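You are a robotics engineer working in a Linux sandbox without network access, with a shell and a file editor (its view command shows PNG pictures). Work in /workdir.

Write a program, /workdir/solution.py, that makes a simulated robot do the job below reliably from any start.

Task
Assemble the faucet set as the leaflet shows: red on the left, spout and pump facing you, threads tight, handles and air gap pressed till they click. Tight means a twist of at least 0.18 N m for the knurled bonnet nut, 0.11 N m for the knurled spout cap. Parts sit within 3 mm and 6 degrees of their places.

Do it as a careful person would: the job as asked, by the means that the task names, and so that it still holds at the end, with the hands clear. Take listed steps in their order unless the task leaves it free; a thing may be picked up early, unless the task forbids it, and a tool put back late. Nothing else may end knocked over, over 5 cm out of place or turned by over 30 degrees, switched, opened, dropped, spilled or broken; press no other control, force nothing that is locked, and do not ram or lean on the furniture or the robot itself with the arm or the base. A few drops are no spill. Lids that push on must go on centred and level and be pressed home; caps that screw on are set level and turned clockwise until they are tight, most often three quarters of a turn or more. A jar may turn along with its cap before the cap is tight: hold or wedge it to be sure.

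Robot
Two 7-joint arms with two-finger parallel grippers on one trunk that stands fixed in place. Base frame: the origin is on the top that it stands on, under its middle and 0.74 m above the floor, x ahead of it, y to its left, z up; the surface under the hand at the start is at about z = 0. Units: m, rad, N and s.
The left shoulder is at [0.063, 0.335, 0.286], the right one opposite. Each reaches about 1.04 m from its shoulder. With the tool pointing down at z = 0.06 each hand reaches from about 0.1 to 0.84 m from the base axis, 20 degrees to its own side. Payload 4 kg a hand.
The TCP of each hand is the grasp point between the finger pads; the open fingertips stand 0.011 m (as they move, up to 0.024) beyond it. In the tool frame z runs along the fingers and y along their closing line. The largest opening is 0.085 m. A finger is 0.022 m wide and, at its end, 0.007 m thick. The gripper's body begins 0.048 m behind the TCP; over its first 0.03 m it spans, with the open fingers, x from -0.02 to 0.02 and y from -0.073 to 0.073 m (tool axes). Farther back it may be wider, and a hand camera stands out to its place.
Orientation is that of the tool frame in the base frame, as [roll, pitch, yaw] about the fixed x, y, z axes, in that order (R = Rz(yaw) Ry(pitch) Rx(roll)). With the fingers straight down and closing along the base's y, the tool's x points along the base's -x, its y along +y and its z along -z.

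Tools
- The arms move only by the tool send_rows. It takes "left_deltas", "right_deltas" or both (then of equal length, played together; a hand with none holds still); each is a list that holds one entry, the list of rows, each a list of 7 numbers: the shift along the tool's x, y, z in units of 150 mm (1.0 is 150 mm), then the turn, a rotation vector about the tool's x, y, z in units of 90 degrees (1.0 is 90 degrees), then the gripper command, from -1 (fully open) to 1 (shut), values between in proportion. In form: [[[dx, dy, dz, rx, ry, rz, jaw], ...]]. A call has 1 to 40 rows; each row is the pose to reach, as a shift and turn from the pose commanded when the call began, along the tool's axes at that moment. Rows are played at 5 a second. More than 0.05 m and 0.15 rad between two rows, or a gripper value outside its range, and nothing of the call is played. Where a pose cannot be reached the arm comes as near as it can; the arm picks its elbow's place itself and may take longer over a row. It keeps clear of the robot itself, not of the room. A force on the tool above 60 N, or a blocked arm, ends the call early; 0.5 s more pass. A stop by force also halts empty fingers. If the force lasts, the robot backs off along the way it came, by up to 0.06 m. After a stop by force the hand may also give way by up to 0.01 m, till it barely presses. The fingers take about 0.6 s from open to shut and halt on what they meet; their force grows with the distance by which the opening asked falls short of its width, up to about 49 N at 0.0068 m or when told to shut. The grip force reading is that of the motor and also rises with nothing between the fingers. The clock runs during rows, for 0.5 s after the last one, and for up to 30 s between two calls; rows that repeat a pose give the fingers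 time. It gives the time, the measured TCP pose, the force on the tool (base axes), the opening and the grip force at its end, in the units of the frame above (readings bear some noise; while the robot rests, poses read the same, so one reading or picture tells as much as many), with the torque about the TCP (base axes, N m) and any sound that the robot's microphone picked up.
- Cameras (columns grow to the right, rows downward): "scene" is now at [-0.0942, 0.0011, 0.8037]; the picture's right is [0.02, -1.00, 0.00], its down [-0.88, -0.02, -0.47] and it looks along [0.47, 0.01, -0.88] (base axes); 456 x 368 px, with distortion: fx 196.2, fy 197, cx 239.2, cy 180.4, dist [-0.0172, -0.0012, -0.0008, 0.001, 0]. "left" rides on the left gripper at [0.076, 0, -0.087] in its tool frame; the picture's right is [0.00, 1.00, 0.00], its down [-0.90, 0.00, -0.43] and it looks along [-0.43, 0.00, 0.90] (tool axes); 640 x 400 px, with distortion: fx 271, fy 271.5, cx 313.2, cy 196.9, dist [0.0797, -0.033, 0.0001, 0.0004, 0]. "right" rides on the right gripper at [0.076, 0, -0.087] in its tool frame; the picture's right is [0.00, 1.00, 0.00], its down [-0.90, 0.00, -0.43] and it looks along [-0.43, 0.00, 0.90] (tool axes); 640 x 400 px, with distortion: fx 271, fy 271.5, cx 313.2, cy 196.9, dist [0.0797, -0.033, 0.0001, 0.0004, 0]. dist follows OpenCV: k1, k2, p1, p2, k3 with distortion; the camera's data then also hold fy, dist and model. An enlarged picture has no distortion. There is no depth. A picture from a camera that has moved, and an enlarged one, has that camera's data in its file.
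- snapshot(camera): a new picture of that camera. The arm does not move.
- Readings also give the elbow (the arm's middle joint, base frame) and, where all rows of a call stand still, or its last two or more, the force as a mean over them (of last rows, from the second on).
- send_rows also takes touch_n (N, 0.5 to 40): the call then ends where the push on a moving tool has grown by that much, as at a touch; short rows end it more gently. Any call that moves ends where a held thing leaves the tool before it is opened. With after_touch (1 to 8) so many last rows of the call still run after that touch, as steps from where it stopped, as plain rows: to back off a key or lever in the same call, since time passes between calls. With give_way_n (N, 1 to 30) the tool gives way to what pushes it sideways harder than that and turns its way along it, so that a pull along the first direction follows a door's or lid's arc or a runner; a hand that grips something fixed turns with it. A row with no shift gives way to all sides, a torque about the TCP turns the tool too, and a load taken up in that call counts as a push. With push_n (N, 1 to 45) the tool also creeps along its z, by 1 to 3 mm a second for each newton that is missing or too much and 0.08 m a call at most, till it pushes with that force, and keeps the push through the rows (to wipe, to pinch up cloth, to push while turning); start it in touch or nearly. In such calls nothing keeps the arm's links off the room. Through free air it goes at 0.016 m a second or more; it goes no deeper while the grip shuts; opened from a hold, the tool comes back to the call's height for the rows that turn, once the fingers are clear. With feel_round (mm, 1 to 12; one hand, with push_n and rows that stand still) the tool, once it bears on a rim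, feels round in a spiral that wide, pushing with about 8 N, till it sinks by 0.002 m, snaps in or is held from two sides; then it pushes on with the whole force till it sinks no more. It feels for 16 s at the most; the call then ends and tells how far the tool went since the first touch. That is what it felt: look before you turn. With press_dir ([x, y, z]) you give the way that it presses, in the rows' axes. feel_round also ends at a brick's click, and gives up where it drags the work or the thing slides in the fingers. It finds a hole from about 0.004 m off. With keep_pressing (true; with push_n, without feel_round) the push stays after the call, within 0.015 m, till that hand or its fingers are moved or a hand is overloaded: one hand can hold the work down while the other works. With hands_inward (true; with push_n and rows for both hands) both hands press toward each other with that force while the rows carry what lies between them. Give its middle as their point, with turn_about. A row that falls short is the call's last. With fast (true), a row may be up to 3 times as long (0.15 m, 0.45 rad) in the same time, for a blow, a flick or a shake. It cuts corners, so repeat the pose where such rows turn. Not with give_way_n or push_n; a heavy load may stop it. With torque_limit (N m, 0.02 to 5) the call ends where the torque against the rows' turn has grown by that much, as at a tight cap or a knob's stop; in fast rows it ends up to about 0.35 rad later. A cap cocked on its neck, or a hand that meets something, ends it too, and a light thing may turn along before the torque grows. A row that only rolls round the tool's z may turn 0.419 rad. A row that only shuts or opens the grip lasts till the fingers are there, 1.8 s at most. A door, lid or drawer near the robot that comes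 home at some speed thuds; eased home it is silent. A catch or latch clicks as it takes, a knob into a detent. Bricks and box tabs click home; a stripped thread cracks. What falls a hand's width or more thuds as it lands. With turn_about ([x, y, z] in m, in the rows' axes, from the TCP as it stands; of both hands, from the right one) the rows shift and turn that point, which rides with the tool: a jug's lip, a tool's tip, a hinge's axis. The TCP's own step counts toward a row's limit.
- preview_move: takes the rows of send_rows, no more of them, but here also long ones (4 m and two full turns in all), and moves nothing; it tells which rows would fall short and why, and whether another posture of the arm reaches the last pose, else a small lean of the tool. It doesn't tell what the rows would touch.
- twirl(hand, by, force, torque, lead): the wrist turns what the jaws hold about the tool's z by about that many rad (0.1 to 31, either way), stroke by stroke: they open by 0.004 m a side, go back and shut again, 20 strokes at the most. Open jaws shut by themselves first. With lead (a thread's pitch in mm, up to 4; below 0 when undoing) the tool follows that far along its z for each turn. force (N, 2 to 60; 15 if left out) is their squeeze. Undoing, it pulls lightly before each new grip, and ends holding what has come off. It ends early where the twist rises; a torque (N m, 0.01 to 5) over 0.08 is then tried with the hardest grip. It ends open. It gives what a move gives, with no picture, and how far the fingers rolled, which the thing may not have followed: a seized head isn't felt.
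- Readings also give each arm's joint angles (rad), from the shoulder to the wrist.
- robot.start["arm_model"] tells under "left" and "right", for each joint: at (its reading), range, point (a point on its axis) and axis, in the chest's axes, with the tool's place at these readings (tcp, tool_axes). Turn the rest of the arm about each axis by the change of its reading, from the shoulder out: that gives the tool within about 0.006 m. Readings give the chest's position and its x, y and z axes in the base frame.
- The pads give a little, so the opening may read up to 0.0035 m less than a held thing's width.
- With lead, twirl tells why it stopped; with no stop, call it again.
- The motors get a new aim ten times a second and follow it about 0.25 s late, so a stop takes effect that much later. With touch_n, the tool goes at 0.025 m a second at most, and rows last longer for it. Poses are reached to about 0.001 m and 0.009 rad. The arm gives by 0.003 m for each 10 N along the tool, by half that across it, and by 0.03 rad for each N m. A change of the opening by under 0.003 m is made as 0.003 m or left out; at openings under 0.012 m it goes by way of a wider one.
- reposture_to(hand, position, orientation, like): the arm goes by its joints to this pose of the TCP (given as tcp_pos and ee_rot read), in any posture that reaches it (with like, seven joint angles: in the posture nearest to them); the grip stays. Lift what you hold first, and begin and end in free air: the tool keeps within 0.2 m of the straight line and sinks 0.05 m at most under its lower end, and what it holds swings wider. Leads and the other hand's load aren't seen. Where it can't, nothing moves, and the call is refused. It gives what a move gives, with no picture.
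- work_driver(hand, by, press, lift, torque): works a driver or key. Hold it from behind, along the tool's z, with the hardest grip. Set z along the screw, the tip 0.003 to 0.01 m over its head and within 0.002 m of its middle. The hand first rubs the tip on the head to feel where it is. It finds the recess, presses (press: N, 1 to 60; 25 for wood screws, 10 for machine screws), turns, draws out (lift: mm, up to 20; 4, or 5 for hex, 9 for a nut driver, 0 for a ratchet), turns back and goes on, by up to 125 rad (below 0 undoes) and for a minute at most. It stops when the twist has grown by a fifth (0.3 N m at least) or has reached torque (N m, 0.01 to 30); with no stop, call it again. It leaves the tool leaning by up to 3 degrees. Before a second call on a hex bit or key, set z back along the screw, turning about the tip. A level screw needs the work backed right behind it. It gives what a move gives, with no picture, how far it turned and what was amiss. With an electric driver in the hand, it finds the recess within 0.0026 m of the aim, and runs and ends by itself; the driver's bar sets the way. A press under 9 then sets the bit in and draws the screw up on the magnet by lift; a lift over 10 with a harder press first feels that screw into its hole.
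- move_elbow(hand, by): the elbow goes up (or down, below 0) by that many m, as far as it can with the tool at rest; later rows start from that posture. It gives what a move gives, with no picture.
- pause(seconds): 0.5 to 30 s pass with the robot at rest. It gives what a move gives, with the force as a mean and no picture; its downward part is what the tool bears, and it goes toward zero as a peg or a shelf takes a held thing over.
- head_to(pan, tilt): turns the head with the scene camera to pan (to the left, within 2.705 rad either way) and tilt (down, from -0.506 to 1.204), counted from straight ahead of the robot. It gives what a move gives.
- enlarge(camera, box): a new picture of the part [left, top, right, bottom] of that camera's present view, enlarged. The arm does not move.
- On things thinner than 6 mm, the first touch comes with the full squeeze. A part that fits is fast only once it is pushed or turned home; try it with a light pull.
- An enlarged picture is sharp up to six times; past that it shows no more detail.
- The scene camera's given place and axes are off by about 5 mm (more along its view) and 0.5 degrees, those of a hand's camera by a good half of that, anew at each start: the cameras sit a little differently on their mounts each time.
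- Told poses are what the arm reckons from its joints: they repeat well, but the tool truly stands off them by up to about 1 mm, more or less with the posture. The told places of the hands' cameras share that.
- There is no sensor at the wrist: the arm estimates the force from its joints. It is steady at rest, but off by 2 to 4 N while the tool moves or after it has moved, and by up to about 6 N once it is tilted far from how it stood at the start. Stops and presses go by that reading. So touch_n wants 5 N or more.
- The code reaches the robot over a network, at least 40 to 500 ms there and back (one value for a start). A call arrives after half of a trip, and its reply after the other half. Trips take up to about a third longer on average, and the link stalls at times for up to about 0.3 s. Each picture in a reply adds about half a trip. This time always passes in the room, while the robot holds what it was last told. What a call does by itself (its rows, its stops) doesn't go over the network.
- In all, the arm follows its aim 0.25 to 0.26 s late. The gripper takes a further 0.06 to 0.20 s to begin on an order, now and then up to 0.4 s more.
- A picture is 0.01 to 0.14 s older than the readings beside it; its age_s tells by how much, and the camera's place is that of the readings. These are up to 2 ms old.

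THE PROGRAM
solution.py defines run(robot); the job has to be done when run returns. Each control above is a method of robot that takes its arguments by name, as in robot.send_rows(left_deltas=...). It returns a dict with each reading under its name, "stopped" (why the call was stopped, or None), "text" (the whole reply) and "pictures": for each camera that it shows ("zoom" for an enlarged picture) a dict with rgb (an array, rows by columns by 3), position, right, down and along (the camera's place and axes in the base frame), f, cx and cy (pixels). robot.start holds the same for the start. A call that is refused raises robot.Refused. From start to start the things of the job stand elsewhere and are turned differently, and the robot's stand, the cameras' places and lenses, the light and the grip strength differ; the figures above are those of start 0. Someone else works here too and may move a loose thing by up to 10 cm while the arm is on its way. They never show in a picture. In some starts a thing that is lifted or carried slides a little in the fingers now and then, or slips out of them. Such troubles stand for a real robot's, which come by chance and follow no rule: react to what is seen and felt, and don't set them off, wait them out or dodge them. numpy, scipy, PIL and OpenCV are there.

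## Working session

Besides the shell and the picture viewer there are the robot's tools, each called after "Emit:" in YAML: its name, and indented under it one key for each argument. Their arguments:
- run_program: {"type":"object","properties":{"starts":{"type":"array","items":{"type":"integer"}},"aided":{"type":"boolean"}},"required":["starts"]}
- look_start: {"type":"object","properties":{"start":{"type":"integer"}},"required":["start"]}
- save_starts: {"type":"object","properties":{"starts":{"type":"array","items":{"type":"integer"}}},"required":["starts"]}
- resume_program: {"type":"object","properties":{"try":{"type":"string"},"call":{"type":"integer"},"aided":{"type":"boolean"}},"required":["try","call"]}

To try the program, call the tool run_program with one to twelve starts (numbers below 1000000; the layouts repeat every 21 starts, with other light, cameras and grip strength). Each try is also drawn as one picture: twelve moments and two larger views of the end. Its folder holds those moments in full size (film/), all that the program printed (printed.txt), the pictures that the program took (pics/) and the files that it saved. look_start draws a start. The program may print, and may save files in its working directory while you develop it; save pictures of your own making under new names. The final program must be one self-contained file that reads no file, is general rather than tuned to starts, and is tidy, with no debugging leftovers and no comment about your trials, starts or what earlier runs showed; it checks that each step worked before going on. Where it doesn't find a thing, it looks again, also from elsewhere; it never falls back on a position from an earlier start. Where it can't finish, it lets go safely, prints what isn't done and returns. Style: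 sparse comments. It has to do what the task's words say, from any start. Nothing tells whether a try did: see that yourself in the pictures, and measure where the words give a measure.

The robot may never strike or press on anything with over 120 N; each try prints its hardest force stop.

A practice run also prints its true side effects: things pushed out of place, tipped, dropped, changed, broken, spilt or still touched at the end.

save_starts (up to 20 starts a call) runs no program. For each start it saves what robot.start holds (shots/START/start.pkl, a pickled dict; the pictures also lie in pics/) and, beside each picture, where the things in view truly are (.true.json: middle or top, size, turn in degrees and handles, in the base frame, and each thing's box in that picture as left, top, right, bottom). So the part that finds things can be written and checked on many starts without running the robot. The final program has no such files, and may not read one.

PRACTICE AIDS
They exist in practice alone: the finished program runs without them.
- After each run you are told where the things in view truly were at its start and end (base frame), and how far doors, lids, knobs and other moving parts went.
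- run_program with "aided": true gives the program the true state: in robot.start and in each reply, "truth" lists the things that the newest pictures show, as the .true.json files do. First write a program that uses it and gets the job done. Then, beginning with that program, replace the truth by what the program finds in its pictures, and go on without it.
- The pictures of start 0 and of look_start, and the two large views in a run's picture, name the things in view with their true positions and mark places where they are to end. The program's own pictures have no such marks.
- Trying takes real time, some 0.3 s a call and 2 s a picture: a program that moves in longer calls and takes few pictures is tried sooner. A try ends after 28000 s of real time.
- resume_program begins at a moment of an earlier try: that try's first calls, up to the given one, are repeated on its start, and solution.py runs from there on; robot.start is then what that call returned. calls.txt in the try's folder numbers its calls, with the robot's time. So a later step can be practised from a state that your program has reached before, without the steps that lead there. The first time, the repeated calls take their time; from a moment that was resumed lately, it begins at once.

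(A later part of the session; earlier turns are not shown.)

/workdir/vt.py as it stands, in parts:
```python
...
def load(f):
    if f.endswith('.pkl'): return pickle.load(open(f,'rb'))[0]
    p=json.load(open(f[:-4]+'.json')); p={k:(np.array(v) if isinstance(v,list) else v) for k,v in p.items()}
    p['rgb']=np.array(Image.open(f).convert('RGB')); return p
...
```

View /workdir/tmp/m.png

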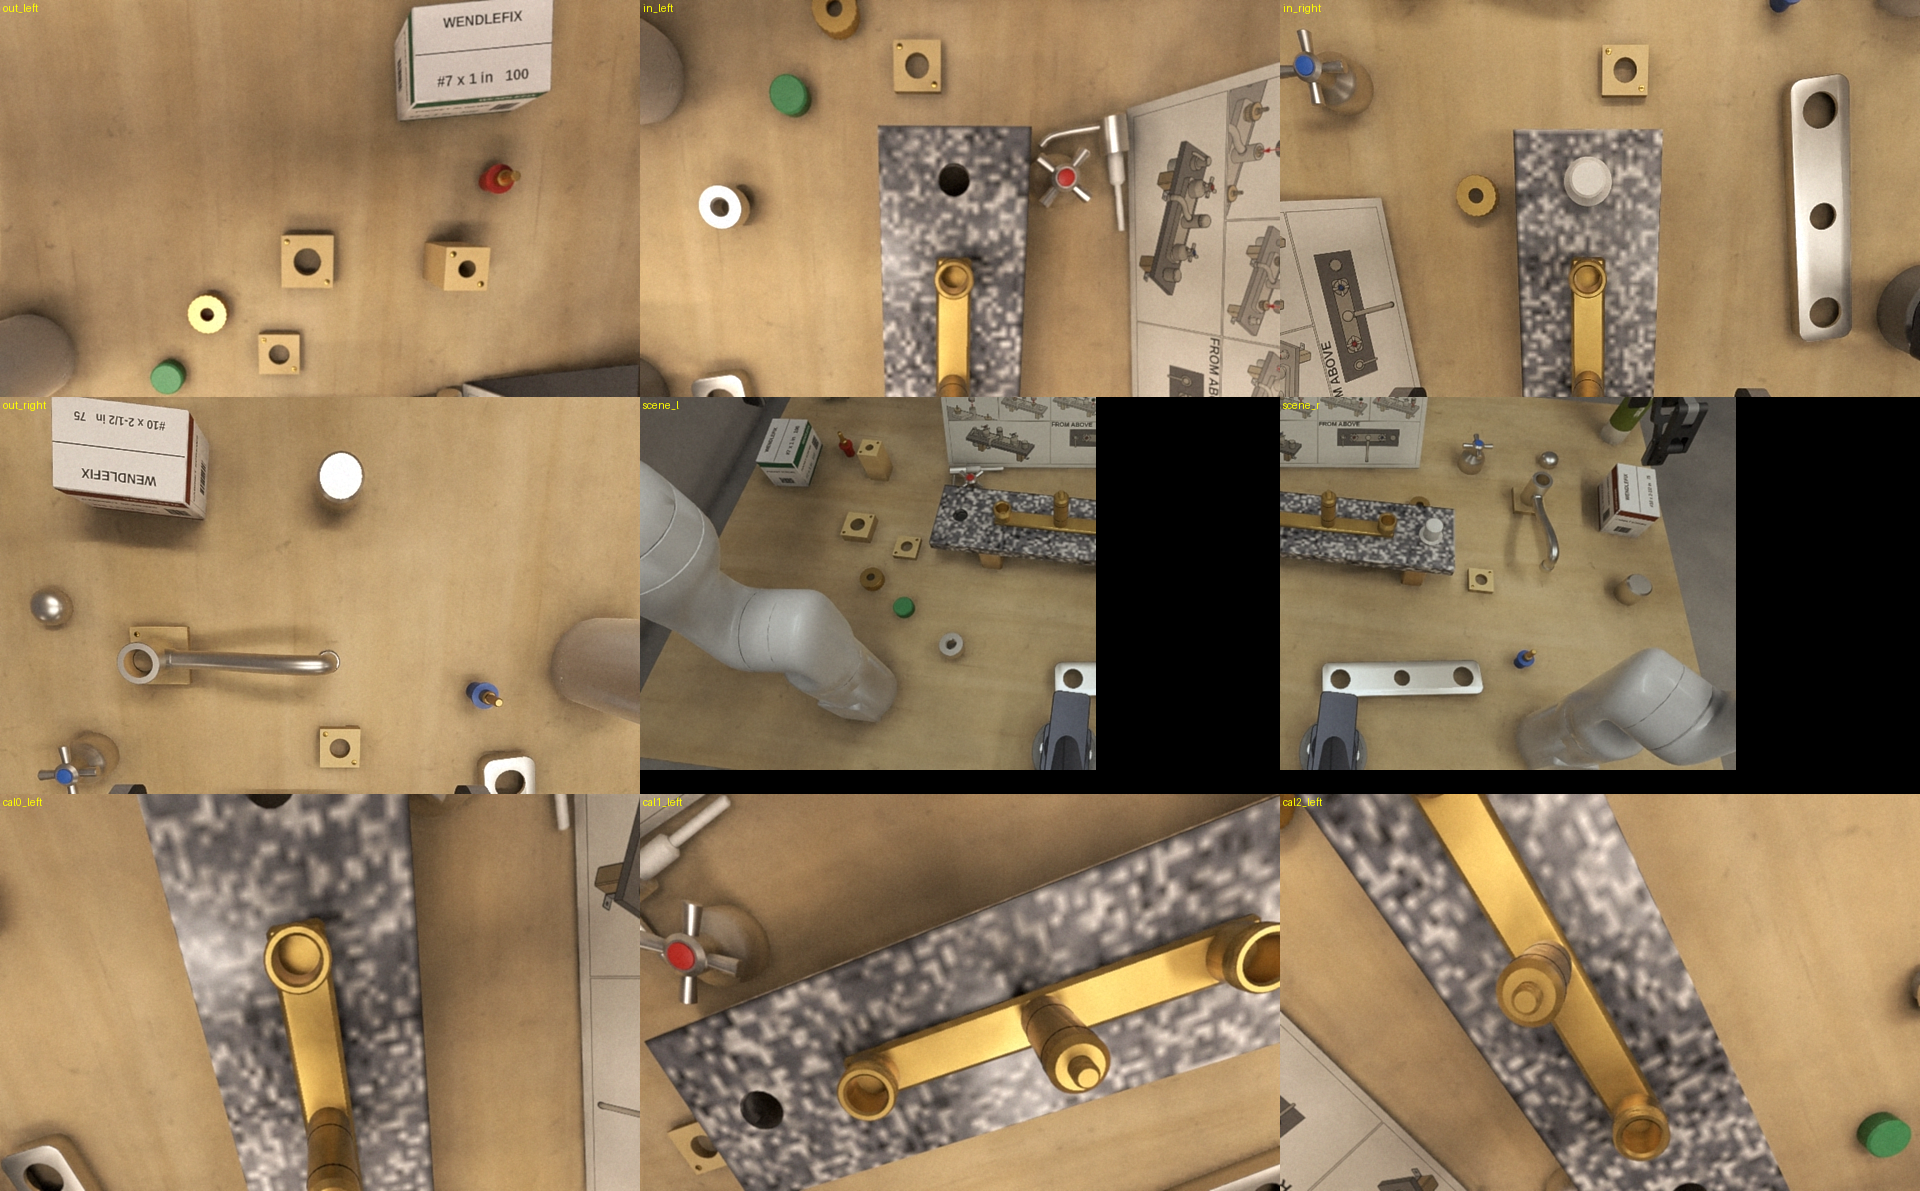

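```bash
cd /workdir && ls -la . src dev runs && cat build.sh && cat src/10_geom.py
```

```text
.:
total 76
drwxr-xr-x 10 agent agent  4096 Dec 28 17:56 .
drwxr-xr-x 22 root  root   4096 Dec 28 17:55 ..
drwxr-xr-x  2 agent agent  4096 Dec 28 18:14 __pycache__
-rw-r--r--  1 agent agent  3582 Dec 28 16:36 base.py
-rwxr-xr-x  1 agent agent    92 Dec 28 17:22 build.sh
drwxr-xr-x  2 agent agent  4096 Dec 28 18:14 dev
-rwxr-xr-x  1 agent agent   718 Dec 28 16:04 mont.py
drwxr-xr-x  2 agent agent  4096 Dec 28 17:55 pics
drwxr-xr-x 19 agent agent  4096 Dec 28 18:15 runs
drwxr-xr-x 23 agent agent  4096 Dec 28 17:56 shots
-rw-r--r--  1 agent agent 16028 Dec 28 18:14 solution.py
drwxr-xr-x  2 agent agent  4096 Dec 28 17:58 src
drwxr-xr-x  3 agent agent  4096 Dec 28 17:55 start0
drwxr-xr-x  2 agent agent  4096 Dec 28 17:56 tmp
-rw-r--r--  1 agent agent  1890 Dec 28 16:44 vt.py

dev:
total 28
drwxr-xr-x  2 agent agent 4096 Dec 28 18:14 .
drwxr-xr-x 10 agent agent 4096 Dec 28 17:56 ..
-rw-r--r--  1 agent agent 1878 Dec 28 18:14 common.py
-rw-r--r--  1 agent agent 3012 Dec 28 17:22 t1.py
-rw-r--r--  1 agent agent 6195 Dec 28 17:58 t2.py
-rw-r--r--  1 agent agent 1147 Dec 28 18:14 t3.py

runs:
total 76
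drwxr-xr-x 19 agent agent 4096 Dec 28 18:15 .
drwxr-xr-x 10 agent agent 4096 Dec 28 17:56 ..
drwxr-xr-x  2 agent agent 4096 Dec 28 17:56 003_start0
drwxr-xr-x  2 agent agent 4096 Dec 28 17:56 004_start0
drwxr-xr-x  2 agent agent 4096 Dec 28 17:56 005_start1
drwxr-xr-x  2 agent agent 4096 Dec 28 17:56 006_start1
drwxr-xr-x  4 agent agent 4096 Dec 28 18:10 007_start1
drwxr-xr-x  4 agent agent 4096 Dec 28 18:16 008_start0
drwxr-xr-x  4 agent agent 4096 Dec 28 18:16 008_start14
drwxr-xr-x  4 agent agent 4096 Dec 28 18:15 008_start15
drwxr-xr-x  4 agent agent 4096 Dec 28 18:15 008_start17
drwxr-xr-x  4 agent agent 4096 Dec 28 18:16 008_start18
drwxr-xr-x  4 agent agent 4096 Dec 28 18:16 008_start19
drwxr-xr-x  4 agent agent 4096 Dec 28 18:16 008_start2
drwxr-xr-x  4 agent agent 4096 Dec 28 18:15 008_start3
drwxr-xr-x  4 agent agent 4096 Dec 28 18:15 008_start5
drwxr-xr-x  4 agent agent 4096 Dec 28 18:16 008_start6
drwxr-xr-x  4 agent agent 4096 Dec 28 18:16 008_start8
drwxr-xr-x  4 agent agent 4096 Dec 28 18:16 008_start9

src:
total 28
drwxr-xr-x  2 agent agent 4096 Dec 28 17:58 .
drwxr-xr-x 10 agent agent 4096 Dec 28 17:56 ..
-rw-r--r--  1 agent agent 1776 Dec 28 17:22 10_geom.py
-rw-r--r--  1 agent agent 4143 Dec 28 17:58 20_shapes.py
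-rw-r--r--  1 agent agent 7084 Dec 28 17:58 40_arm.py
#!/bin/bash
cd /workdir; cat src/*.py "$@" > solution.py; python3 -m py_compile solution.py
"""Assembles the kitchen faucet set in the order of its leaflet."""
import itertools

import cv2
import numpy as np
from scipy import ndimage
from scipy.optimize import least_squares
from scipy.spatial import cKDTree
from scipy.spatial.transform import Rotation

MM = 0.001
DEG = np.pi / 180
EX, EY, EZ = np.eye(3)


class Trouble(Exception):
    """A step did not work out and may be tried again."""


class Lost(Trouble):
    """The part is no longer in the fingers."""


# ---------------------------------------------------------------- poses

def unit(v):
    return v / np.maximum(np.linalg.norm(v, axis=-1, keepdims=True), 1e-12)


def wrap(a, period=2 * np.pi):
    return (a + period / 2) % period - period / 2


def pose(p=(0, 0, 0), R=np.eye(3)):
    T = np.eye(4)
    T[:3, :3], T[:3, 3] = R, p
    return T


def shift(x=0.0, y=0.0, z=0.0):
    return pose((x, y, z))


def turn(axis, angle=1.0):
    return pose(R=cv2.Rodrigues(np.asarray(axis, float) * angle)[0])


def inv(T):
    return pose(-T[:3, 3] @ T[:3, :3], T[:3, :3].T)


def apply(T, points):
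    return np.asarray(points) @ T[:3, :3].T + T[:3, 3]


def rotvec(T):
    return Rotation.from_matrix(T[:3, :3]).as_rotvec()


def about(point, T):
    return pose(point) @ T @ pose(-np.asarray(point))


def gap(A, B):
    D = inv(A) @ B
    return np.linalg.norm(D[:3, 3]), np.linalg.norm(rotvec(D))


def blend(A, B, t):
    D = inv(A) @ B
    return A @ pose(D[:3, 3] * t) @ turn(rotvec(D), t)


def yaw_of(T):
    return np.arctan2(T[1, 0], T[0, 0])


def lean_of(T):
    return np.arccos(np.clip(T[2, 2], -1, 1))


def downward(yaw=0.0, tilt=0.0):
    """Fingers down, the camera toward yaw; tilt leans the wrist to the camera's side."""
    return turn(EZ, yaw) @ turn(EY, tilt) @ turn(EX, np.pi)
```

```bash
cd /workdir && cat src/20_shapes.py src/40_arm.py dev/common.py
```

```text
# ---------------------------------------------------------------- shapes (drawn in mm)

WOOD, GREY, BRASS, RED, BLUE, GREEN, DARK, CHROME = range(8)


class Shape:
    """A surface as points with normals and finish, with its creases and its turned faces."""

    def __init__(self):
        self.skin = np.zeros((0, 7))
        self.creases = np.zeros((0, 6))
        self.turned = np.zeros((0, 13))

    def add(self, name, *columns):
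        count = len(columns[0])
        block = np.column_stack([np.full(count, c) if np.isscalar(c) else c for c in columns])
        setattr(self, name, np.vstack([getattr(self, name), block]))

    def lathe(self, finish, profile, T=pose(), rings=(), step=0.8):
        """Turns a profile of (radius, height), listed with the solid on its left, about z."""
        profile = np.array(profile, float)
        for a, b in zip(profile, profile[1:]):
            normal = unit(np.array([b[1] - a[1], a[0] - b[0]]))
            count = int(np.ceil(np.linalg.norm(b - a) / step))
            rz = a + np.outer((np.arange(count) + 0.5) / count, b - a)
            for r, z in rz:
                out = circle(r, step)
                self.add('skin', apply(T, (out * r + EZ * z) * MM),
                         (out * normal[0] + EZ * normal[1]) @ T[:3, :3].T, finish)
            if normal[0] > 0.2:
                self.add('turned', apply(T, np.outer(rz[:, 1], EZ) * MM), rz[:, 0] * MM,
                         np.tile([*T[:3, 2], *normal, 0, 0, 0, 0], (count, 1)))
        for r, z in rings:
            out = circle(r, step)
            self.add('creases', apply(T, (out * r + EZ * z) * MM), np.cross(EZ, out) @ T[:3, :3].T)
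        return self

    def tube(self, finish, path, radius):
        path = np.array(path, float)
        for a, b in zip(path, path[1:]):
            self.lathe(finish, [(radius, 0), (radius, np.linalg.norm(b - a))], pointing(a * MM, b - a))
        return self

    def slab(self, finish, half, corner, low, high, holes=(), step=1.0):
        """A plate with rounded corners and round holes of (x, y, radius)."""
        inner = np.array(half) - corner
        grid = np.stack(np.meshgrid(*[np.arange(-h, h + 0.01, step) for h in half]), -1).reshape(-1, 2)
        keep = np.linalg.norm(grid - np.clip(grid, -inner, inner), axis=1) <= corner
        for x, y, r in holes:
            keep &= np.hypot(*(grid - (x, y)).T) > r
            self.lathe(finish, [(r, high), (r, high - 2)], shift(x * MM, y * MM), [(r, high)])
        top = np.column_stack([grid[keep], np.full(keep.sum(), high)])
        self.add('skin', top * MM, np.tile(EZ, (len(top), 1)), finish)
        rim = circle(np.hypot(*half), step / 3)[:, :2] * np.hypot(*half)
        for _ in range(2):
            base = np.clip(rim, -inner, inner)
            normal = unit(rim - base)
            rim = base + normal * corner
        rim, index = np.unique(np.round(rim / step), axis=0, return_index=True)
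        rim, normal = (base + normal * corner)[index], np.pad(normal[index], ((0, 0), (0, 1)))
        for z in np.arange(low, high, step):
            self.add('skin', np.column_stack([rim, np.full(len(rim), z)]) * MM, normal, finish)
        self.add('creases', np.column_stack([rim, np.full(len(rim), high)]) * MM, np.cross(EZ, normal))
        return self

    def hull(self, cell=0.004):
        points = self.skin[:, :3]
        return points[np.unique(np.round(points / cell), axis=0, return_index=True)[1]]


def circle(radius, step):
    a = np.linspace(0, 2 * np.pi, max(3, int(2 * np.pi * radius / step)), endpoint=False)
    return np.column_stack([np.cos(a), np.sin(a), 0 * a])


def pointing(origin, direction):
    z = unit(np.asarray(direction, float))
    x = unit(np.cross(EY if abs(z[1]) < 0.9 else EX, z))
    return pose(origin, np.column_stack([x, np.cross(z, x), z]))


def block(centre, half, step=0.005):
    """Points on the faces of an upright box that stands on the bench."""
    axes = [np.linspace(-h, h, int(2 * h / step) + 2) for h in half]
    grid = np.stack(np.meshgrid(*axes), -1).reshape(-1, 3)
    return grid[(np.abs(grid) >= np.array(half) - 1e-9).any(1)] + centre


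# ---------------------------------------------------------------- arms

OPEN = 0.085


def tip_reach(width):
    """How far the fingertips stand beyond the TCP at this opening."""
    return np.sqrt(0.0575 ** 2 - (width / 2 - 0.0055) ** 2) - 0.033


def spin(axis, angles):
    return Rotation.from_rotvec(np.multiply.outer(angles, axis)).as_matrix()


def zyz(R):
    """Both sets of z-y-z angles of each rotation."""
    a = np.stack([np.arctan2(R[:, 1, 2], R[:, 0, 2]), np.arccos(np.clip(R[:, 2, 2], -1, 1)),
                  np.arctan2(R[:, 2, 1], -R[:, 2, 0])], -1)
    return a, wrap(a * [1, -1, 1] + [np.pi, 0, np.pi])


class Linkage:
    """The arm as a ball joint, a hinge and a ball joint."""
    SWIVELS = np.linspace(-1.2, 1.2, 13) + 0.01

    def __init__(self, model, chest):
        T, points, axes = pose(), [], []
        for point, axis, at in zip(model['point'], model['axis'], model['at']):
            points.append(apply(T, point))
            axes.append(T[:3, :3] @ axis)
            T = T @ about(point, turn(axis, -at))
        self.signs = np.sign(np.sum(axes, 1))
        self.shoulder = np.array([*points[0][:2], points[1][2]]) + chest
        self.lengths = np.diff([points[1][2], points[3][2], points[5][2], apply(T, model['tcp'])[2]])
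        self.flange = T[:3, :3] @ np.transpose(model['tool_axes'])
        self.low, self.high = np.transpose(model['range'])

    def forward(self, q):
        """The tool's pose, and the places of shoulder, elbow and wrist."""
        R, points = np.eye(3), [self.shoulder]
        for i, angle in enumerate(q * self.signs):
            R = R @ turn(EY if i % 2 else EZ, angle)[:3, :3]
            if i % 2:
                points.append(points[-1] + R[:, 2] * self.lengths[i // 2])
        return pose(points[3], R @ self.flange), np.array(points[:3])

    def inverse(self, T, near=None, pull=0.1):
        """The easiest posture for a pose and its strain, or None."""
        upper, fore, hand = self.lengths
        reach = T[:3, 3] - hand * T[:3, 2] - self.shoulder
        d = np.linalg.norm(reach)
        bend = np.arccos(np.clip((d * d - upper ** 2 - fore ** 2) / (2 * upper * fore), -1, 1))
        if not 0.3 < bend < self.high[3] - 0.06:
            return None, np.inf
        u = reach / d
        up = unit(EZ - u[2] * u)
        along = (d * d + upper ** 2 - fore ** 2) / (2 * d)
        out = np.outer(np.cos(self.SWIVELS), up) + np.outer(np.sin(self.SWIVELS), np.cross(u, up))
        z = (along * u + np.sqrt(upper ** 2 - along ** 2) * out) / upper
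        y = np.cross(out, u)
        arm = np.stack([np.cross(y, z), y, z], -1)
        wrist = zyz((arm @ turn(EY, bend)[:3, :3]).transpose(0, 2, 1) @ T[:3, :3] @ self.flange.T)[0]
        q = np.vstack([np.column_stack([s, np.full(len(s), bend), wrist]) for s in zyz(arm)]) * self.signs
        room = np.minimum(q - self.low, self.high - q)
        strain = 4 * (np.maximum(0.5 - room, 0) ** 2).sum(1) + np.tile(self.SWIVELS ** 2, 2)
        strain += 0.1 * q[:, 2] ** 2 + 4 * np.maximum(0.5 - q[:, 5], 0) ** 2
        strain[np.delete(room, 3, 1).min(1) < 0.08] = np.inf
        best = np.argmin(strain if near is None else strain + pull * ((q - near) ** 2).sum(1))
        return (q[best], strain[best]) if np.isfinite(strain[best]) else (None, np.inf)


def hand_boxes(width):
    """Middles and half sizes of the boxes that enclose one side of the hand."""
    tip, w = tip_reach(width) / MM, width / 2 / MM
    spans = np.array([[(-11, 11), (w, w + 7.5), (tip - 20, tip)],
                      [(-11, 11), (w, w + 13), (tip - 38, tip - 20)],
                      [(-19, 19), (w, w + 30), (tip - 62, tip - 38)],
                      [(-20, 20), (-1, 64 + w / 4.7), (-100, -48)],
                      [(-45, 45), (-1, 45), (-300, -78)],
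                      [(40, 104), (-1, 26), (-125, -70)]]) * MM
    return spans.mean(2), np.diff(spans)[..., 0] / 2


def hand_clearance(T, width, cloud, limit=0.03):
    """The least distance between the hand at T and the obstacle points."""
    p = apply(inv(T), cloud)
    p[:, 1] = np.abs(p[:, 1])
    p = p[(p[:, 2] < 0.025 + limit) & (p[:, 1] < 0.075 + limit) & (np.abs(p[:, 0] - 0.03) < 0.075 + limit)]
    if not len(p):
        return limit
    middle, half = hand_boxes(width)
    d = np.abs(p[:, None] - middle) - half
    return min(limit, (np.linalg.norm(np.maximum(d, 0), axis=2) + np.minimum(d.max(2), 0)).min())


def hand_bottom(T, width):
    """The heights of the lowest points of the fingertips and of the rest of the hand."""
    middle, half = hand_boxes(width)
    up = T[2, :3] * [1, -np.sign(T[2, 1]), 1]
    low = T[2, 3] + middle @ up - half @ np.abs(up)
    return low[0], low[1:].min()


class Arm:
    def __init__(self, cell, name):
        start = cell.robot.start
        self.cell, self.name = cell, name
        self.links = Linkage(start['arm_model'][name], np.array(start['chest position']))
        self.aim = self.pose
        self.opening = OPEN

    def read(self, key):
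        return np.array(self.cell.reading[f'{self.name}_{key}'])

    @property
    def pose(self):
        return pose(self.read('tcp_pos'), Rotation.from_euler('xyz', self.read('ee_rot')).as_matrix())

    @property
    def joints(self):
        return self.read('joint angles')

    @property
    def width(self):
        return float(self.read('grip_width'))

    def rows(self, poses):
        jaw = float(np.clip(1 - 2 * self.opening / OPEN, -1, 1))
        steps = [inv(self.aim) @ T for T in poses]
        return {self.name + '_deltas': [[[*map(float, D[:3, 3] / 0.15), *map(float, rotvec(D) / (np.pi / 2)), jaw]
                                         for D in steps]]}

    def path(self, goals, step=0.04, swing=0.14):
        poses, here = [], self.aim
        for goal in goals:
            far, angle = gap(here, goal)
            count = max(1, int(np.ceil(max(far / step, angle / swing))))
            poses += [blend(here, goal, (i + 1) / count) for i in range(count)]
            here = goal
        return poses

    def play(self, poses, **options):
        """Plays the poses as rows; tells whether they all were reached."""
        for i in range(0, len(poses), 40):
            part = poses[i:i + 40]
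            reply = self.cell.call('send_rows', **self.rows(part), **options)
            short = reply['stopped'] or 'out of reach' in reply['text']
            self.aim = self.pose if short or 'push_n' in options else part[-1]
            if short:
                return False
        return True

    def line(self, *goals, step=0.04, **options):
        return self.play(self.path(goals, step), **options)

    def jaws(self, opening):
        self.opening = opening
        self.play([self.aim])
        return self.width

    def jump(self, T, q):
        reply = self.cell.call('reposture_to', hand=self.name, position=T[:3, 3].tolist(), like=q.tolist(),
                               orientation=Rotation.from_matrix(T[:3, :3]).as_euler('xyz').tolist())
        self.aim = self.pose if reply['stopped'] else T
        return not reply['stopped']


import time, pickle
np.set_printoptions(precision=4, suppress=True, linewidth=200)
def extra(d):
    return ' | '.join(l[:150] for l in d['text'].split('\n') if not l.startswith(('time_s', 'left_', 'right_', 'chest', 'head pan', 'left joints', 'right joints', 'stops so far')))
class Cell:
    def __init__(s, robot):
        s.robot, s.reading, s.n = robot, dict(robot.start), 0
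        s.L, s.R = Arm(s, 'left'), Arm(s, 'right')
        s.start = {}
        for t in robot.start['truth']: s.start.setdefault(t['name'], []).append(t)
        sp = s.start['swivel spout'][0]['centre']; s.F = np.array([round(sp[0] - 0.071, 3), sp[1] + 0.385, 0])
    def call(s, name, **kw):
        d = getattr(s.robot, name)(**kw); s.reading.update(d); s.n += 1
        e = extra(d)
        if e and name not in ('enlarge',): print('     >', s.n, name, e[:300])
        return d
    def go(s, a, T):
        q, _ = a.links.inverse(T, a.joints)
        if q is None: print('NO IK', T[:3, 3]); return False
        return a.jump(T, q)
    def shot(s, cam, n, box):
        d = s.call('enlarge', camera=cam, box=list(box)); p = dict(d['pictures']['zoom'])
        cv2.imwrite(n + '.png', p.pop('rgb')[:, :, ::-1])
        p.update(cam=cam, left=s.L.pose, right_=s.R.pose, wl=s.L.width, wr=s.R.width, truth=d.get('truth'), F=s.F)
        pickle.dump(p, open(n + '.pk', 'wb'))
    def tr(s, name, near=None):
        l = [t for t in s.reading['truth'] if t['name'] == name]
        if near is not None: l.sort(key=lambda t: np.linalg.norm(np.array(t['centre'][:2]) - near[:2]))
        return l[0] if l else None
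    def log(s, tag, a, name):
        t = s.tr(name, a.pose[:3, 3])
        print(s.n, tag, (a.pose[:3, 3] * 1000).round(1), 'F', a.read('wrist_force'), 'Mz', a.read('wrist_torque')[2], 'w', a.width, '|', t and (t['centre'], t['yaw'], t['tilt'], t['foot_top_z']), s.reading['time_s'])
```

```bash
cd /workdir && cat dev/t2.py dev/t3.py vt.py mont.py; python3 -c "
import json
d=json.load(open('shots/1/pics/000_scene.true.json')) if False else None
"; ls shots/1 shots/1/* start0/pics; ls runs/007_start1 runs/008_start2
```

```text
import time, pickle
np.set_printoptions(precision=4, suppress=True, linewidth=200)
def extra(d):
    return ' | '.join(l for l in d['text'].split('\n') if not l.startswith(('time_s', 'left_', 'right_', 'chest', 'head pan', 'left joints', 'right joints')))
class Cell:
    def __init__(s, robot):
        s.robot, s.reading, s.n = robot, dict(robot.start), 0
    def call(s, name, **kw):
        d = getattr(s.robot, name)(**kw); s.reading.update(d); s.n += 1
        e = extra(d)
        if e and name not in ('enlarge',): print('     >', s.n, name, e[:420])
        return d
def run(robot):
    c = Cell(robot); L, R = Arm(c, 'left'), Arm(c, 'right')
    def tr(name, near=None):
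        l = [t for t in c.reading['truth'] if t['name'] == name]
        if near is not None: l.sort(key=lambda t: np.linalg.norm(np.array(t['centre'][:2]) - near[:2]))
        return l[0] if l else None
    start = {}
    for t in robot.start['truth']: start.setdefault(t['name'], []).append(t)
    sp = start['swivel spout'][0]['centre']; F = np.array([sp[0] - 0.071, sp[1] + 0.385, 0])
    def go(a, T):
        q, _ = a.links.inverse(T, a.joints); a.jump(T, q)
    def log(tag, a, name, near=None):
        t = tr(name, a.pose[:3, 3]); 
        print(c.n, tag, 'tcp', (a.pose[:3, 3] * 1000).round(1), 'F', a.read('wrist_force'), 'M', a.read('wrist_torque'), 'w', a.width, a.read('finger_force'), '|', t and (t['centre'], t['yaw'], t['tilt'], t['foot_top_z']), c.reading['time_s'])
    def shot(a, n, box=(200, 110, 420, 300)):
        d = c.call('enlarge', camera=a.name, box=list(box)); p = d['pictures']['zoom']
        pickle.dump((p, L.pose, R.pose, d.get('truth')), open(n + '.pkl', 'wb')); cv2.imwrite(n + '.png', p['rgb'][::-1, ::-1, ::-1])
    park = {L: shift(0.4, 0.42, 0.33) @ downward(0), R: shift(0.4, -0.42, 0.33) @ downward(0)}
    go(R, shift(0.42, -0.2, 0.3) @ downward(-np.pi / 2, 1.3))
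    go(L, shift(0.4, 0.1, 0.25) @ downward(np.pi / 2)); shot(R, 'g_open', (120, 0, 520, 220))
    L.jaws(0.03); shot(R, 'g_30', (120, 0, 520, 220))
    go(L, shift(0.4, 0.1, 0.25) @ downward(0)); shot(R, 'g_side', (120, 0, 520, 220))
    go(R, park[R])
    last = [L]
    def job(a, name, P, tipz, w, goal, yaw0=0.0, yaw1=0.0, tilt=0.0, high=0.25, push=15, off=(0, 0, 0), lift=0.12):
        print('=====', name)
        if last[0] is not a: go(last[0], park[last[0]])
        last[0] = a
        G = pose(off) @ shift(z=tipz) @ downward(yaw0, tilt) @ shift(z=-tip_reach(w))
        T = pose(P) @ G
        a.opening = min(OPEN, w + 0.02)
        H = T.copy(); H[2, 3] = high
        go(a, H); a.line(shift(z=0.04) @ T); a.line(T, step=0.015); log('at', a, name)
        a.jaws(0); log('grip', a, name)
        a.line(shift(z=lift) @ T, H, step=0.03); log('lift', a, name); shot(a, 'h_' + name.replace(' ', '_'))
        S = pose(F + goal) @ turn(EZ, yaw1 - yaw0) @ G
        H = S.copy(); H[2, 3] = max(high, S[2, 3] + lift)
        go(a, H); log('over', a, name)
        return S
    def seat(a, name, S, above, push):
        a.line(shift(z=above) @ S, step=0.02); log('above', a, name)
        a.line(shift(z=-0.01) @ S, step=0.004, touch_n=7); log('touch', a, name)
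        if push:
            a.play([a.aim] * 12, push_n=push); log('push', a, name)
    def leave(a, name, w):
        a.jaws(min(OPEN, w + 0.015)); log('open', a, name)
        a.line(shift(z=0.1) @ a.aim); shot(a, 'p_' + name.replace(' ', '_'), (200, 60, 420, 200)); log('left', a, name)
    def P(name, i=0): return np.array([*start[name][i]['centre'][:2], 0])
    def Y(name): return start[name][0]['yaw'] * DEG
    n = 'hot cartridge'; S = job(L, n, P(n), 0.045, 0.009, [0, 0.1, 0.092]); seat(L, n, S, 0.035, 10); leave(L, n, 0.009)
    n = 'cold cartridge'; S = job(R, n, P(n), 0.032, 0.014, [0, -0.1, 0.092]); seat(R, n, S, 0.035, 10); leave(R, n, 0.014)
    n = 'deck plate'; y = Y(n); e = np.array([np.cos(y), np.sin(y), 0])
    S = job(L, n, P(n), 0.003, 0.056, [0, 0, 0.082], y, -np.pi / 2, off=e * 0.042); seat(L, n, S, 0.105, 10); leave(L, n, 0.056)
    n = 'knurled bonnet nut'
    i = int(start[n][0]['centre'][1] < 0)
    S = job(L, n, P(n, i), 0.005, 0.041, [0, 0.1, 0.107], 0.4 + np.pi, 0.4 + np.pi - 3.0, tilt=0.3); seat(L, n, S, 0.06, 0); leave(L, n, 0.041)
    t = tr(n, F + [0, 0.1, 0]); z = t['foot_top_z'][0]
    T = pose(F + [0, 0.1, z + 0.005]) @ downward(0) @ shift(z=-tip_reach(0.041))
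    go(L, shift(z=0.08) @ T); L.line(T, step=0.015)
    for k in range(2):
        c.call('twirl', hand='left', by=20, force=20, torque=0.3, lead=1.5); L.aim = L.pose; log('twirl', L, n); print(L.joints)
    L.opening = 0.06; leave(L, n, 0.041)
    n = 'swivel spout'
    S = job(R, n, np.array([sp[0] + 0.084, sp[1], 0.01]), 0.026, 0.038, [0, 0, 0.102], 0, 0, high=0.27); seat(R, n, S, 0.08, 20); leave(R, n, 0.038)
    n = 'knurled spout cap'
    S = job(R, n, P(n), 0.002, 0.037, [0, 0, 0.165]); seat(R, n, S, 0.025, 0)
    for k in range(2):
        c.call('twirl', hand='right', by=20, force=20, torque=0.2, lead=1.5); R.aim = R.pose; log('twirl', R, n); print(R.joints)
    R.opening = 0.06; leave(R, n, 0.037)
    n = 'hot faucet handle'; y = wrap(Y(n), np.pi / 2) + np.pi / 4
    S = job(L, n, P(n), 0.008, 0.05, [0, 0.1, 0.102], y, np.pi / 4); seat(L, n, S, 0.065, 40); leave(L, n, 0.05)
    n = 'cold faucet handle'; y = wrap(Y(n), np.pi / 2) + np.pi / 4
    S = job(R, n, P(n), 0.046, 0.036, [0, -0.1, 0.102], y, np.pi / 4); seat(R, n, S, 0.065, 40); leave(R, n, 0.05)
    n = 'air gap cap'; S = job(L, n, P(n), 0.002, 0.035, [0, -0.178, 0.103], high=0.28); seat(L, n, S, 0.025, 40); leave(L, n, 0.035)
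    n = 'soap pump collar'; S = job(L, n, P(n), 0.018, 0.039, [0, 0.178, 0.066], np.pi / 2, np.pi / 2); seat(L, n, S, 0.025, 20); leave(L, n, 0.039)
    n = 'air gap cover'; S = job(R, n, P(n), 0.02, 0.043, [0, -0.178, 0.085], 0, -np.pi / 2); seat(R, n, S, 0.045, 40); leave(R, n, 0.043)
    n = 'soap pump'; S = job(L, n, P(n) + [0.0305, 0, 0], 0.085, 0.026, [0, 0.178, 0.027], 0, 0, high=0.27); seat(L, n, S, 0.085, 20); leave(L, n, 0.026)
    go(L, park[L])
    c.call('head_to', pan=0.0, tilt=1.0); c.call('enlarge', camera='scene', box=[160, 120, 320, 240])
    for t in c.reading['truth']: print(t)
def run(robot):
    c = Cell(robot); F = c.F; t0 = time.time()
    TILE = (120, 0, 520, 250)
    def over(y, s): return pose(F + [0, y, 0.47]) @ downward(s * np.pi / 2, -13 * DEG) @ shift(-0.076, 0, 0.087)
    arms = ((c.L, 1), (c.R, -1))
    for a, s in arms:
        c.go(a, over(0.43 * s, s)); c.shot(a.name, f'out_{a.name}', TILE)
    c.call('head_to', pan=float(np.arctan2(F[1], F[0] + 0.09)), tilt=1.1)
    f = robot.start['pictures']['scene']['f']; h = f * 0.42
    c.shot('scene', 'scene_l', (int(239 - 2 * h), int(185 - h * 0.9), int(239 + 0.2 * h), int(185 + h * 0.9)))
    c.shot('scene', 'scene_r', (int(239 - 0.2 * h), int(185 - h * 0.9), int(239 + 2 * h), int(185 + h * 0.9)))
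    for a, s in arms:
        c.go(a, over(0.15 * s, s)); c.shot(a.name, f'in_{a.name}', TILE)
        for i, yaw in enumerate((80, -20, -120)):
            T = pose(F + [0, 0.05 * s, 0.25]) @ downward(s * yaw * DEG)
            if i == 0: c.go(a, T)
            else: a.play(a.path([T], swing=0.4))
            c.shot(a.name, f'cal{i}_{a.name}', TILE)
        if s == 1: c.go(a, over(0.43 * s, s))
    print('real', time.time() - t0, c.reading['time_s'])
import numpy as np, cv2, pickle, json
from PIL import Image
def load(f):
    if f.endswith('.pkl'): return pickle.load(open(f,'rb'))[0]
    p=json.load(open(f[:-4]+'.json')); p={k:(np.array(v) if isinstance(v,list) else v) for k,v in p.items()}
    p['rgb']=np.array(Image.open(f).convert('RGB')); return p
def ray(p,u,v):
    d=p['right']*(u-p['cx'])/p['f']+p['down']*(v-p['cy'])/p['f']+p['along']; return d/np.linalg.norm(d)
def proj(p,X):
    v=np.asarray(X)-p['position']; z=v@p['along']
    return np.stack([p['cx']+p['f']*(v@p['right'])/z,p['cy']+p['f']*(v@p['down'])/z],-1)
def tri(obs):
    A=np.zeros((3,3));b=np.zeros(3)
    for p,u,v in obs:
        d=ray(p,u,v);M=np.eye(3)-np.outer(d,d);A+=M;b+=M@p['position']
    X=np.linalg.solve(A,b); return X,[np.round(proj(p,X)-(u,v),1) for p,u,v in obs]
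def side(p,c,z0,z1,hw,s=8,e=None):
    d=np.array(c[:2])-p['position'][:2]; d/=np.linalg.norm(d)
    if e is None: e=np.array([d[1],-d[0],0])
    if np.isscalar(hw): hw=(-hw,hw)
    a,z=np.meshgrid(np.arange(hw[0],hw[1],1/s),np.arange(z1,z0,-1/s))
    X=np.array([c[0],c[1],0])+a[...,None]*1e-3*e+z[...,None]*1e-3*np.array([0,0,1])
    uv=proj(p,X).astype(np.float32); im=cv2.remap(p['rgb'],uv[...,0],uv[...,1],cv2.INTER_CUBIC)
    im=np.clip((im.astype(float)-30)*1.5,0,255).astype(np.uint8); o=im.copy()
    for zz in range(int(np.ceil(z0/10)*10),z1,10):
        y=int((z1-zz)*s); cv2.line(o,(0,y),(im.shape[1],y),(0,255,255),1); cv2.putText(im,str(zz),(0,y-2),0,0.4,(255,255,255));cv2.putText(o,str(zz),(0,y-2),0,0.4,(255,255,255))
    for aa in range(int(np.ceil(hw[0]/10)*10),hw[1],10):
        x=int((aa-hw[0])*s); cv2.line(o,(x,0),(x,im.shape[0]),(0,255,255) if aa else (255,0,255),1)
    return cv2.addWeighted(im,0.7,o,0.3,0)
def row(ims,f):
    H=max(i.shape[0] for i in ims)
    Image.fromarray(np.hstack([np.pad(i,((H-i.shape[0],0),(0,2),(0,0))) for i in ims])).save(f)
#!/usr/bin/env python3
# usage: mont.py out cols [-r] [-s scale] files...
import sys
from PIL import Image, ImageDraw
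a=sys.argv[1:]; out=a.pop(0); cols=int(a.pop(0)); rot=False; sc=1.0
while a[0].startswith('-'):
    o=a.pop(0)
    if o=='-r': rot=True
    if o=='-s': sc=float(a.pop(0))
ims=[Image.open(f).convert('RGB') for f in a]
if rot: ims=[i.rotate(180) for i in ims]
ims=[i.resize((int(i.width*sc),int(i.height*sc)),Image.LANCZOS) for i in ims]
W=max(i.width for i in ims);H=max(i.height for i in ims)
M=Image.new('RGB',(W*cols,H*((len(ims)+cols-1)//cols)))
for k,i in enumerate(ims):
    ImageDraw.Draw(i).text((3,2),a[k].split('/')[-1][:-4],fill=(255,255,0))
    M.paste(i,(k%cols*W,k//cols*H))
M.save(out)
shots/1/start.pkl

shots/1:
pics
start.pkl

shots/1/pics:
000_left.json
000_left.png
000_left.true.json
000_right.json
000_right.png
000_right.true.json
000_scene.json
000_scene.png
000_scene.true.json

start0/pics:
000_left.json
000_left.png
000_right.json
000_right.png
000_scene.json
000_scene.png
runs/007_start1:
calls.txt
film
film.png
g_30.pkl
g_30.png
g_open.pkl
g_open.png
g_side.pkl
g_side.png
h_air_gap_cap.pkl
h_air_gap_cap.png
h_air_gap_cover.pkl
h_air_gap_cover.png
h_cold_cartridge.pkl
h_cold_cartridge.png
h_cold_faucet_handle.pkl
h_cold_faucet_handle.png
h_deck_plate.pkl
h_deck_plate.png
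h_hot_cartridge.pkl
h_hot_cartridge.png
h_hot_faucet_handle.pkl
h_hot_faucet_handle.png
h_knurled_bonnet_nut.pkl
h_knurled_bonnet_nut.png
h_knurled_spout_cap.pkl
h_knurled_spout_cap.png
h_soap_pump.pkl
h_soap_pump.png
h_soap_pump_collar.pkl
h_soap_pump_collar.png
h_swivel_spout.pkl
h_swivel_spout.png
p_air_gap_cap.pkl
p_air_gap_cap.png
p_air_gap_cover.pkl
p_air_gap_cover.png
p_cold_cartridge.pkl
p_cold_cartridge.png
p_cold_faucet_handle.pkl
p_cold_faucet_handle.png
p_deck_plate.pkl
p_deck_plate.png
p_hot_cartridge.pkl
p_hot_cartridge.png
p_hot_faucet_handle.pkl
p_hot_faucet_handle.png
p_knurled_bonnet_nut.pkl
p_knurled_bonnet_nut.png
p_knurled_spout_cap.pkl
p_knurled_spout_cap.png
p_soap_pump.pkl
p_soap_pump.png
p_soap_pump_collar.pkl
p_soap_pump_collar.png
p_swivel_spout.pkl
p_swivel_spout.png
pics
printed.txt
solution.py

runs/008_start2:
cal0_left.pk
cal0_left.png
cal0_right.pk
cal0_right.png
cal1_left.pk
cal1_left.png
cal1_right.pk
cal1_right.png
cal2_left.pk
cal2_left.png
cal2_right.pk
cal2_right.png
calls.txt
film
film.png
in_left.pk
in_left.png
in_right.pk
in_right.png
out_left.pk
out_left.png
out_right.pk
out_right.png
pics
printed.txt
scene_l.pk
scene_l.png
scene_r.pk
scene_r.png
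solution.py
```

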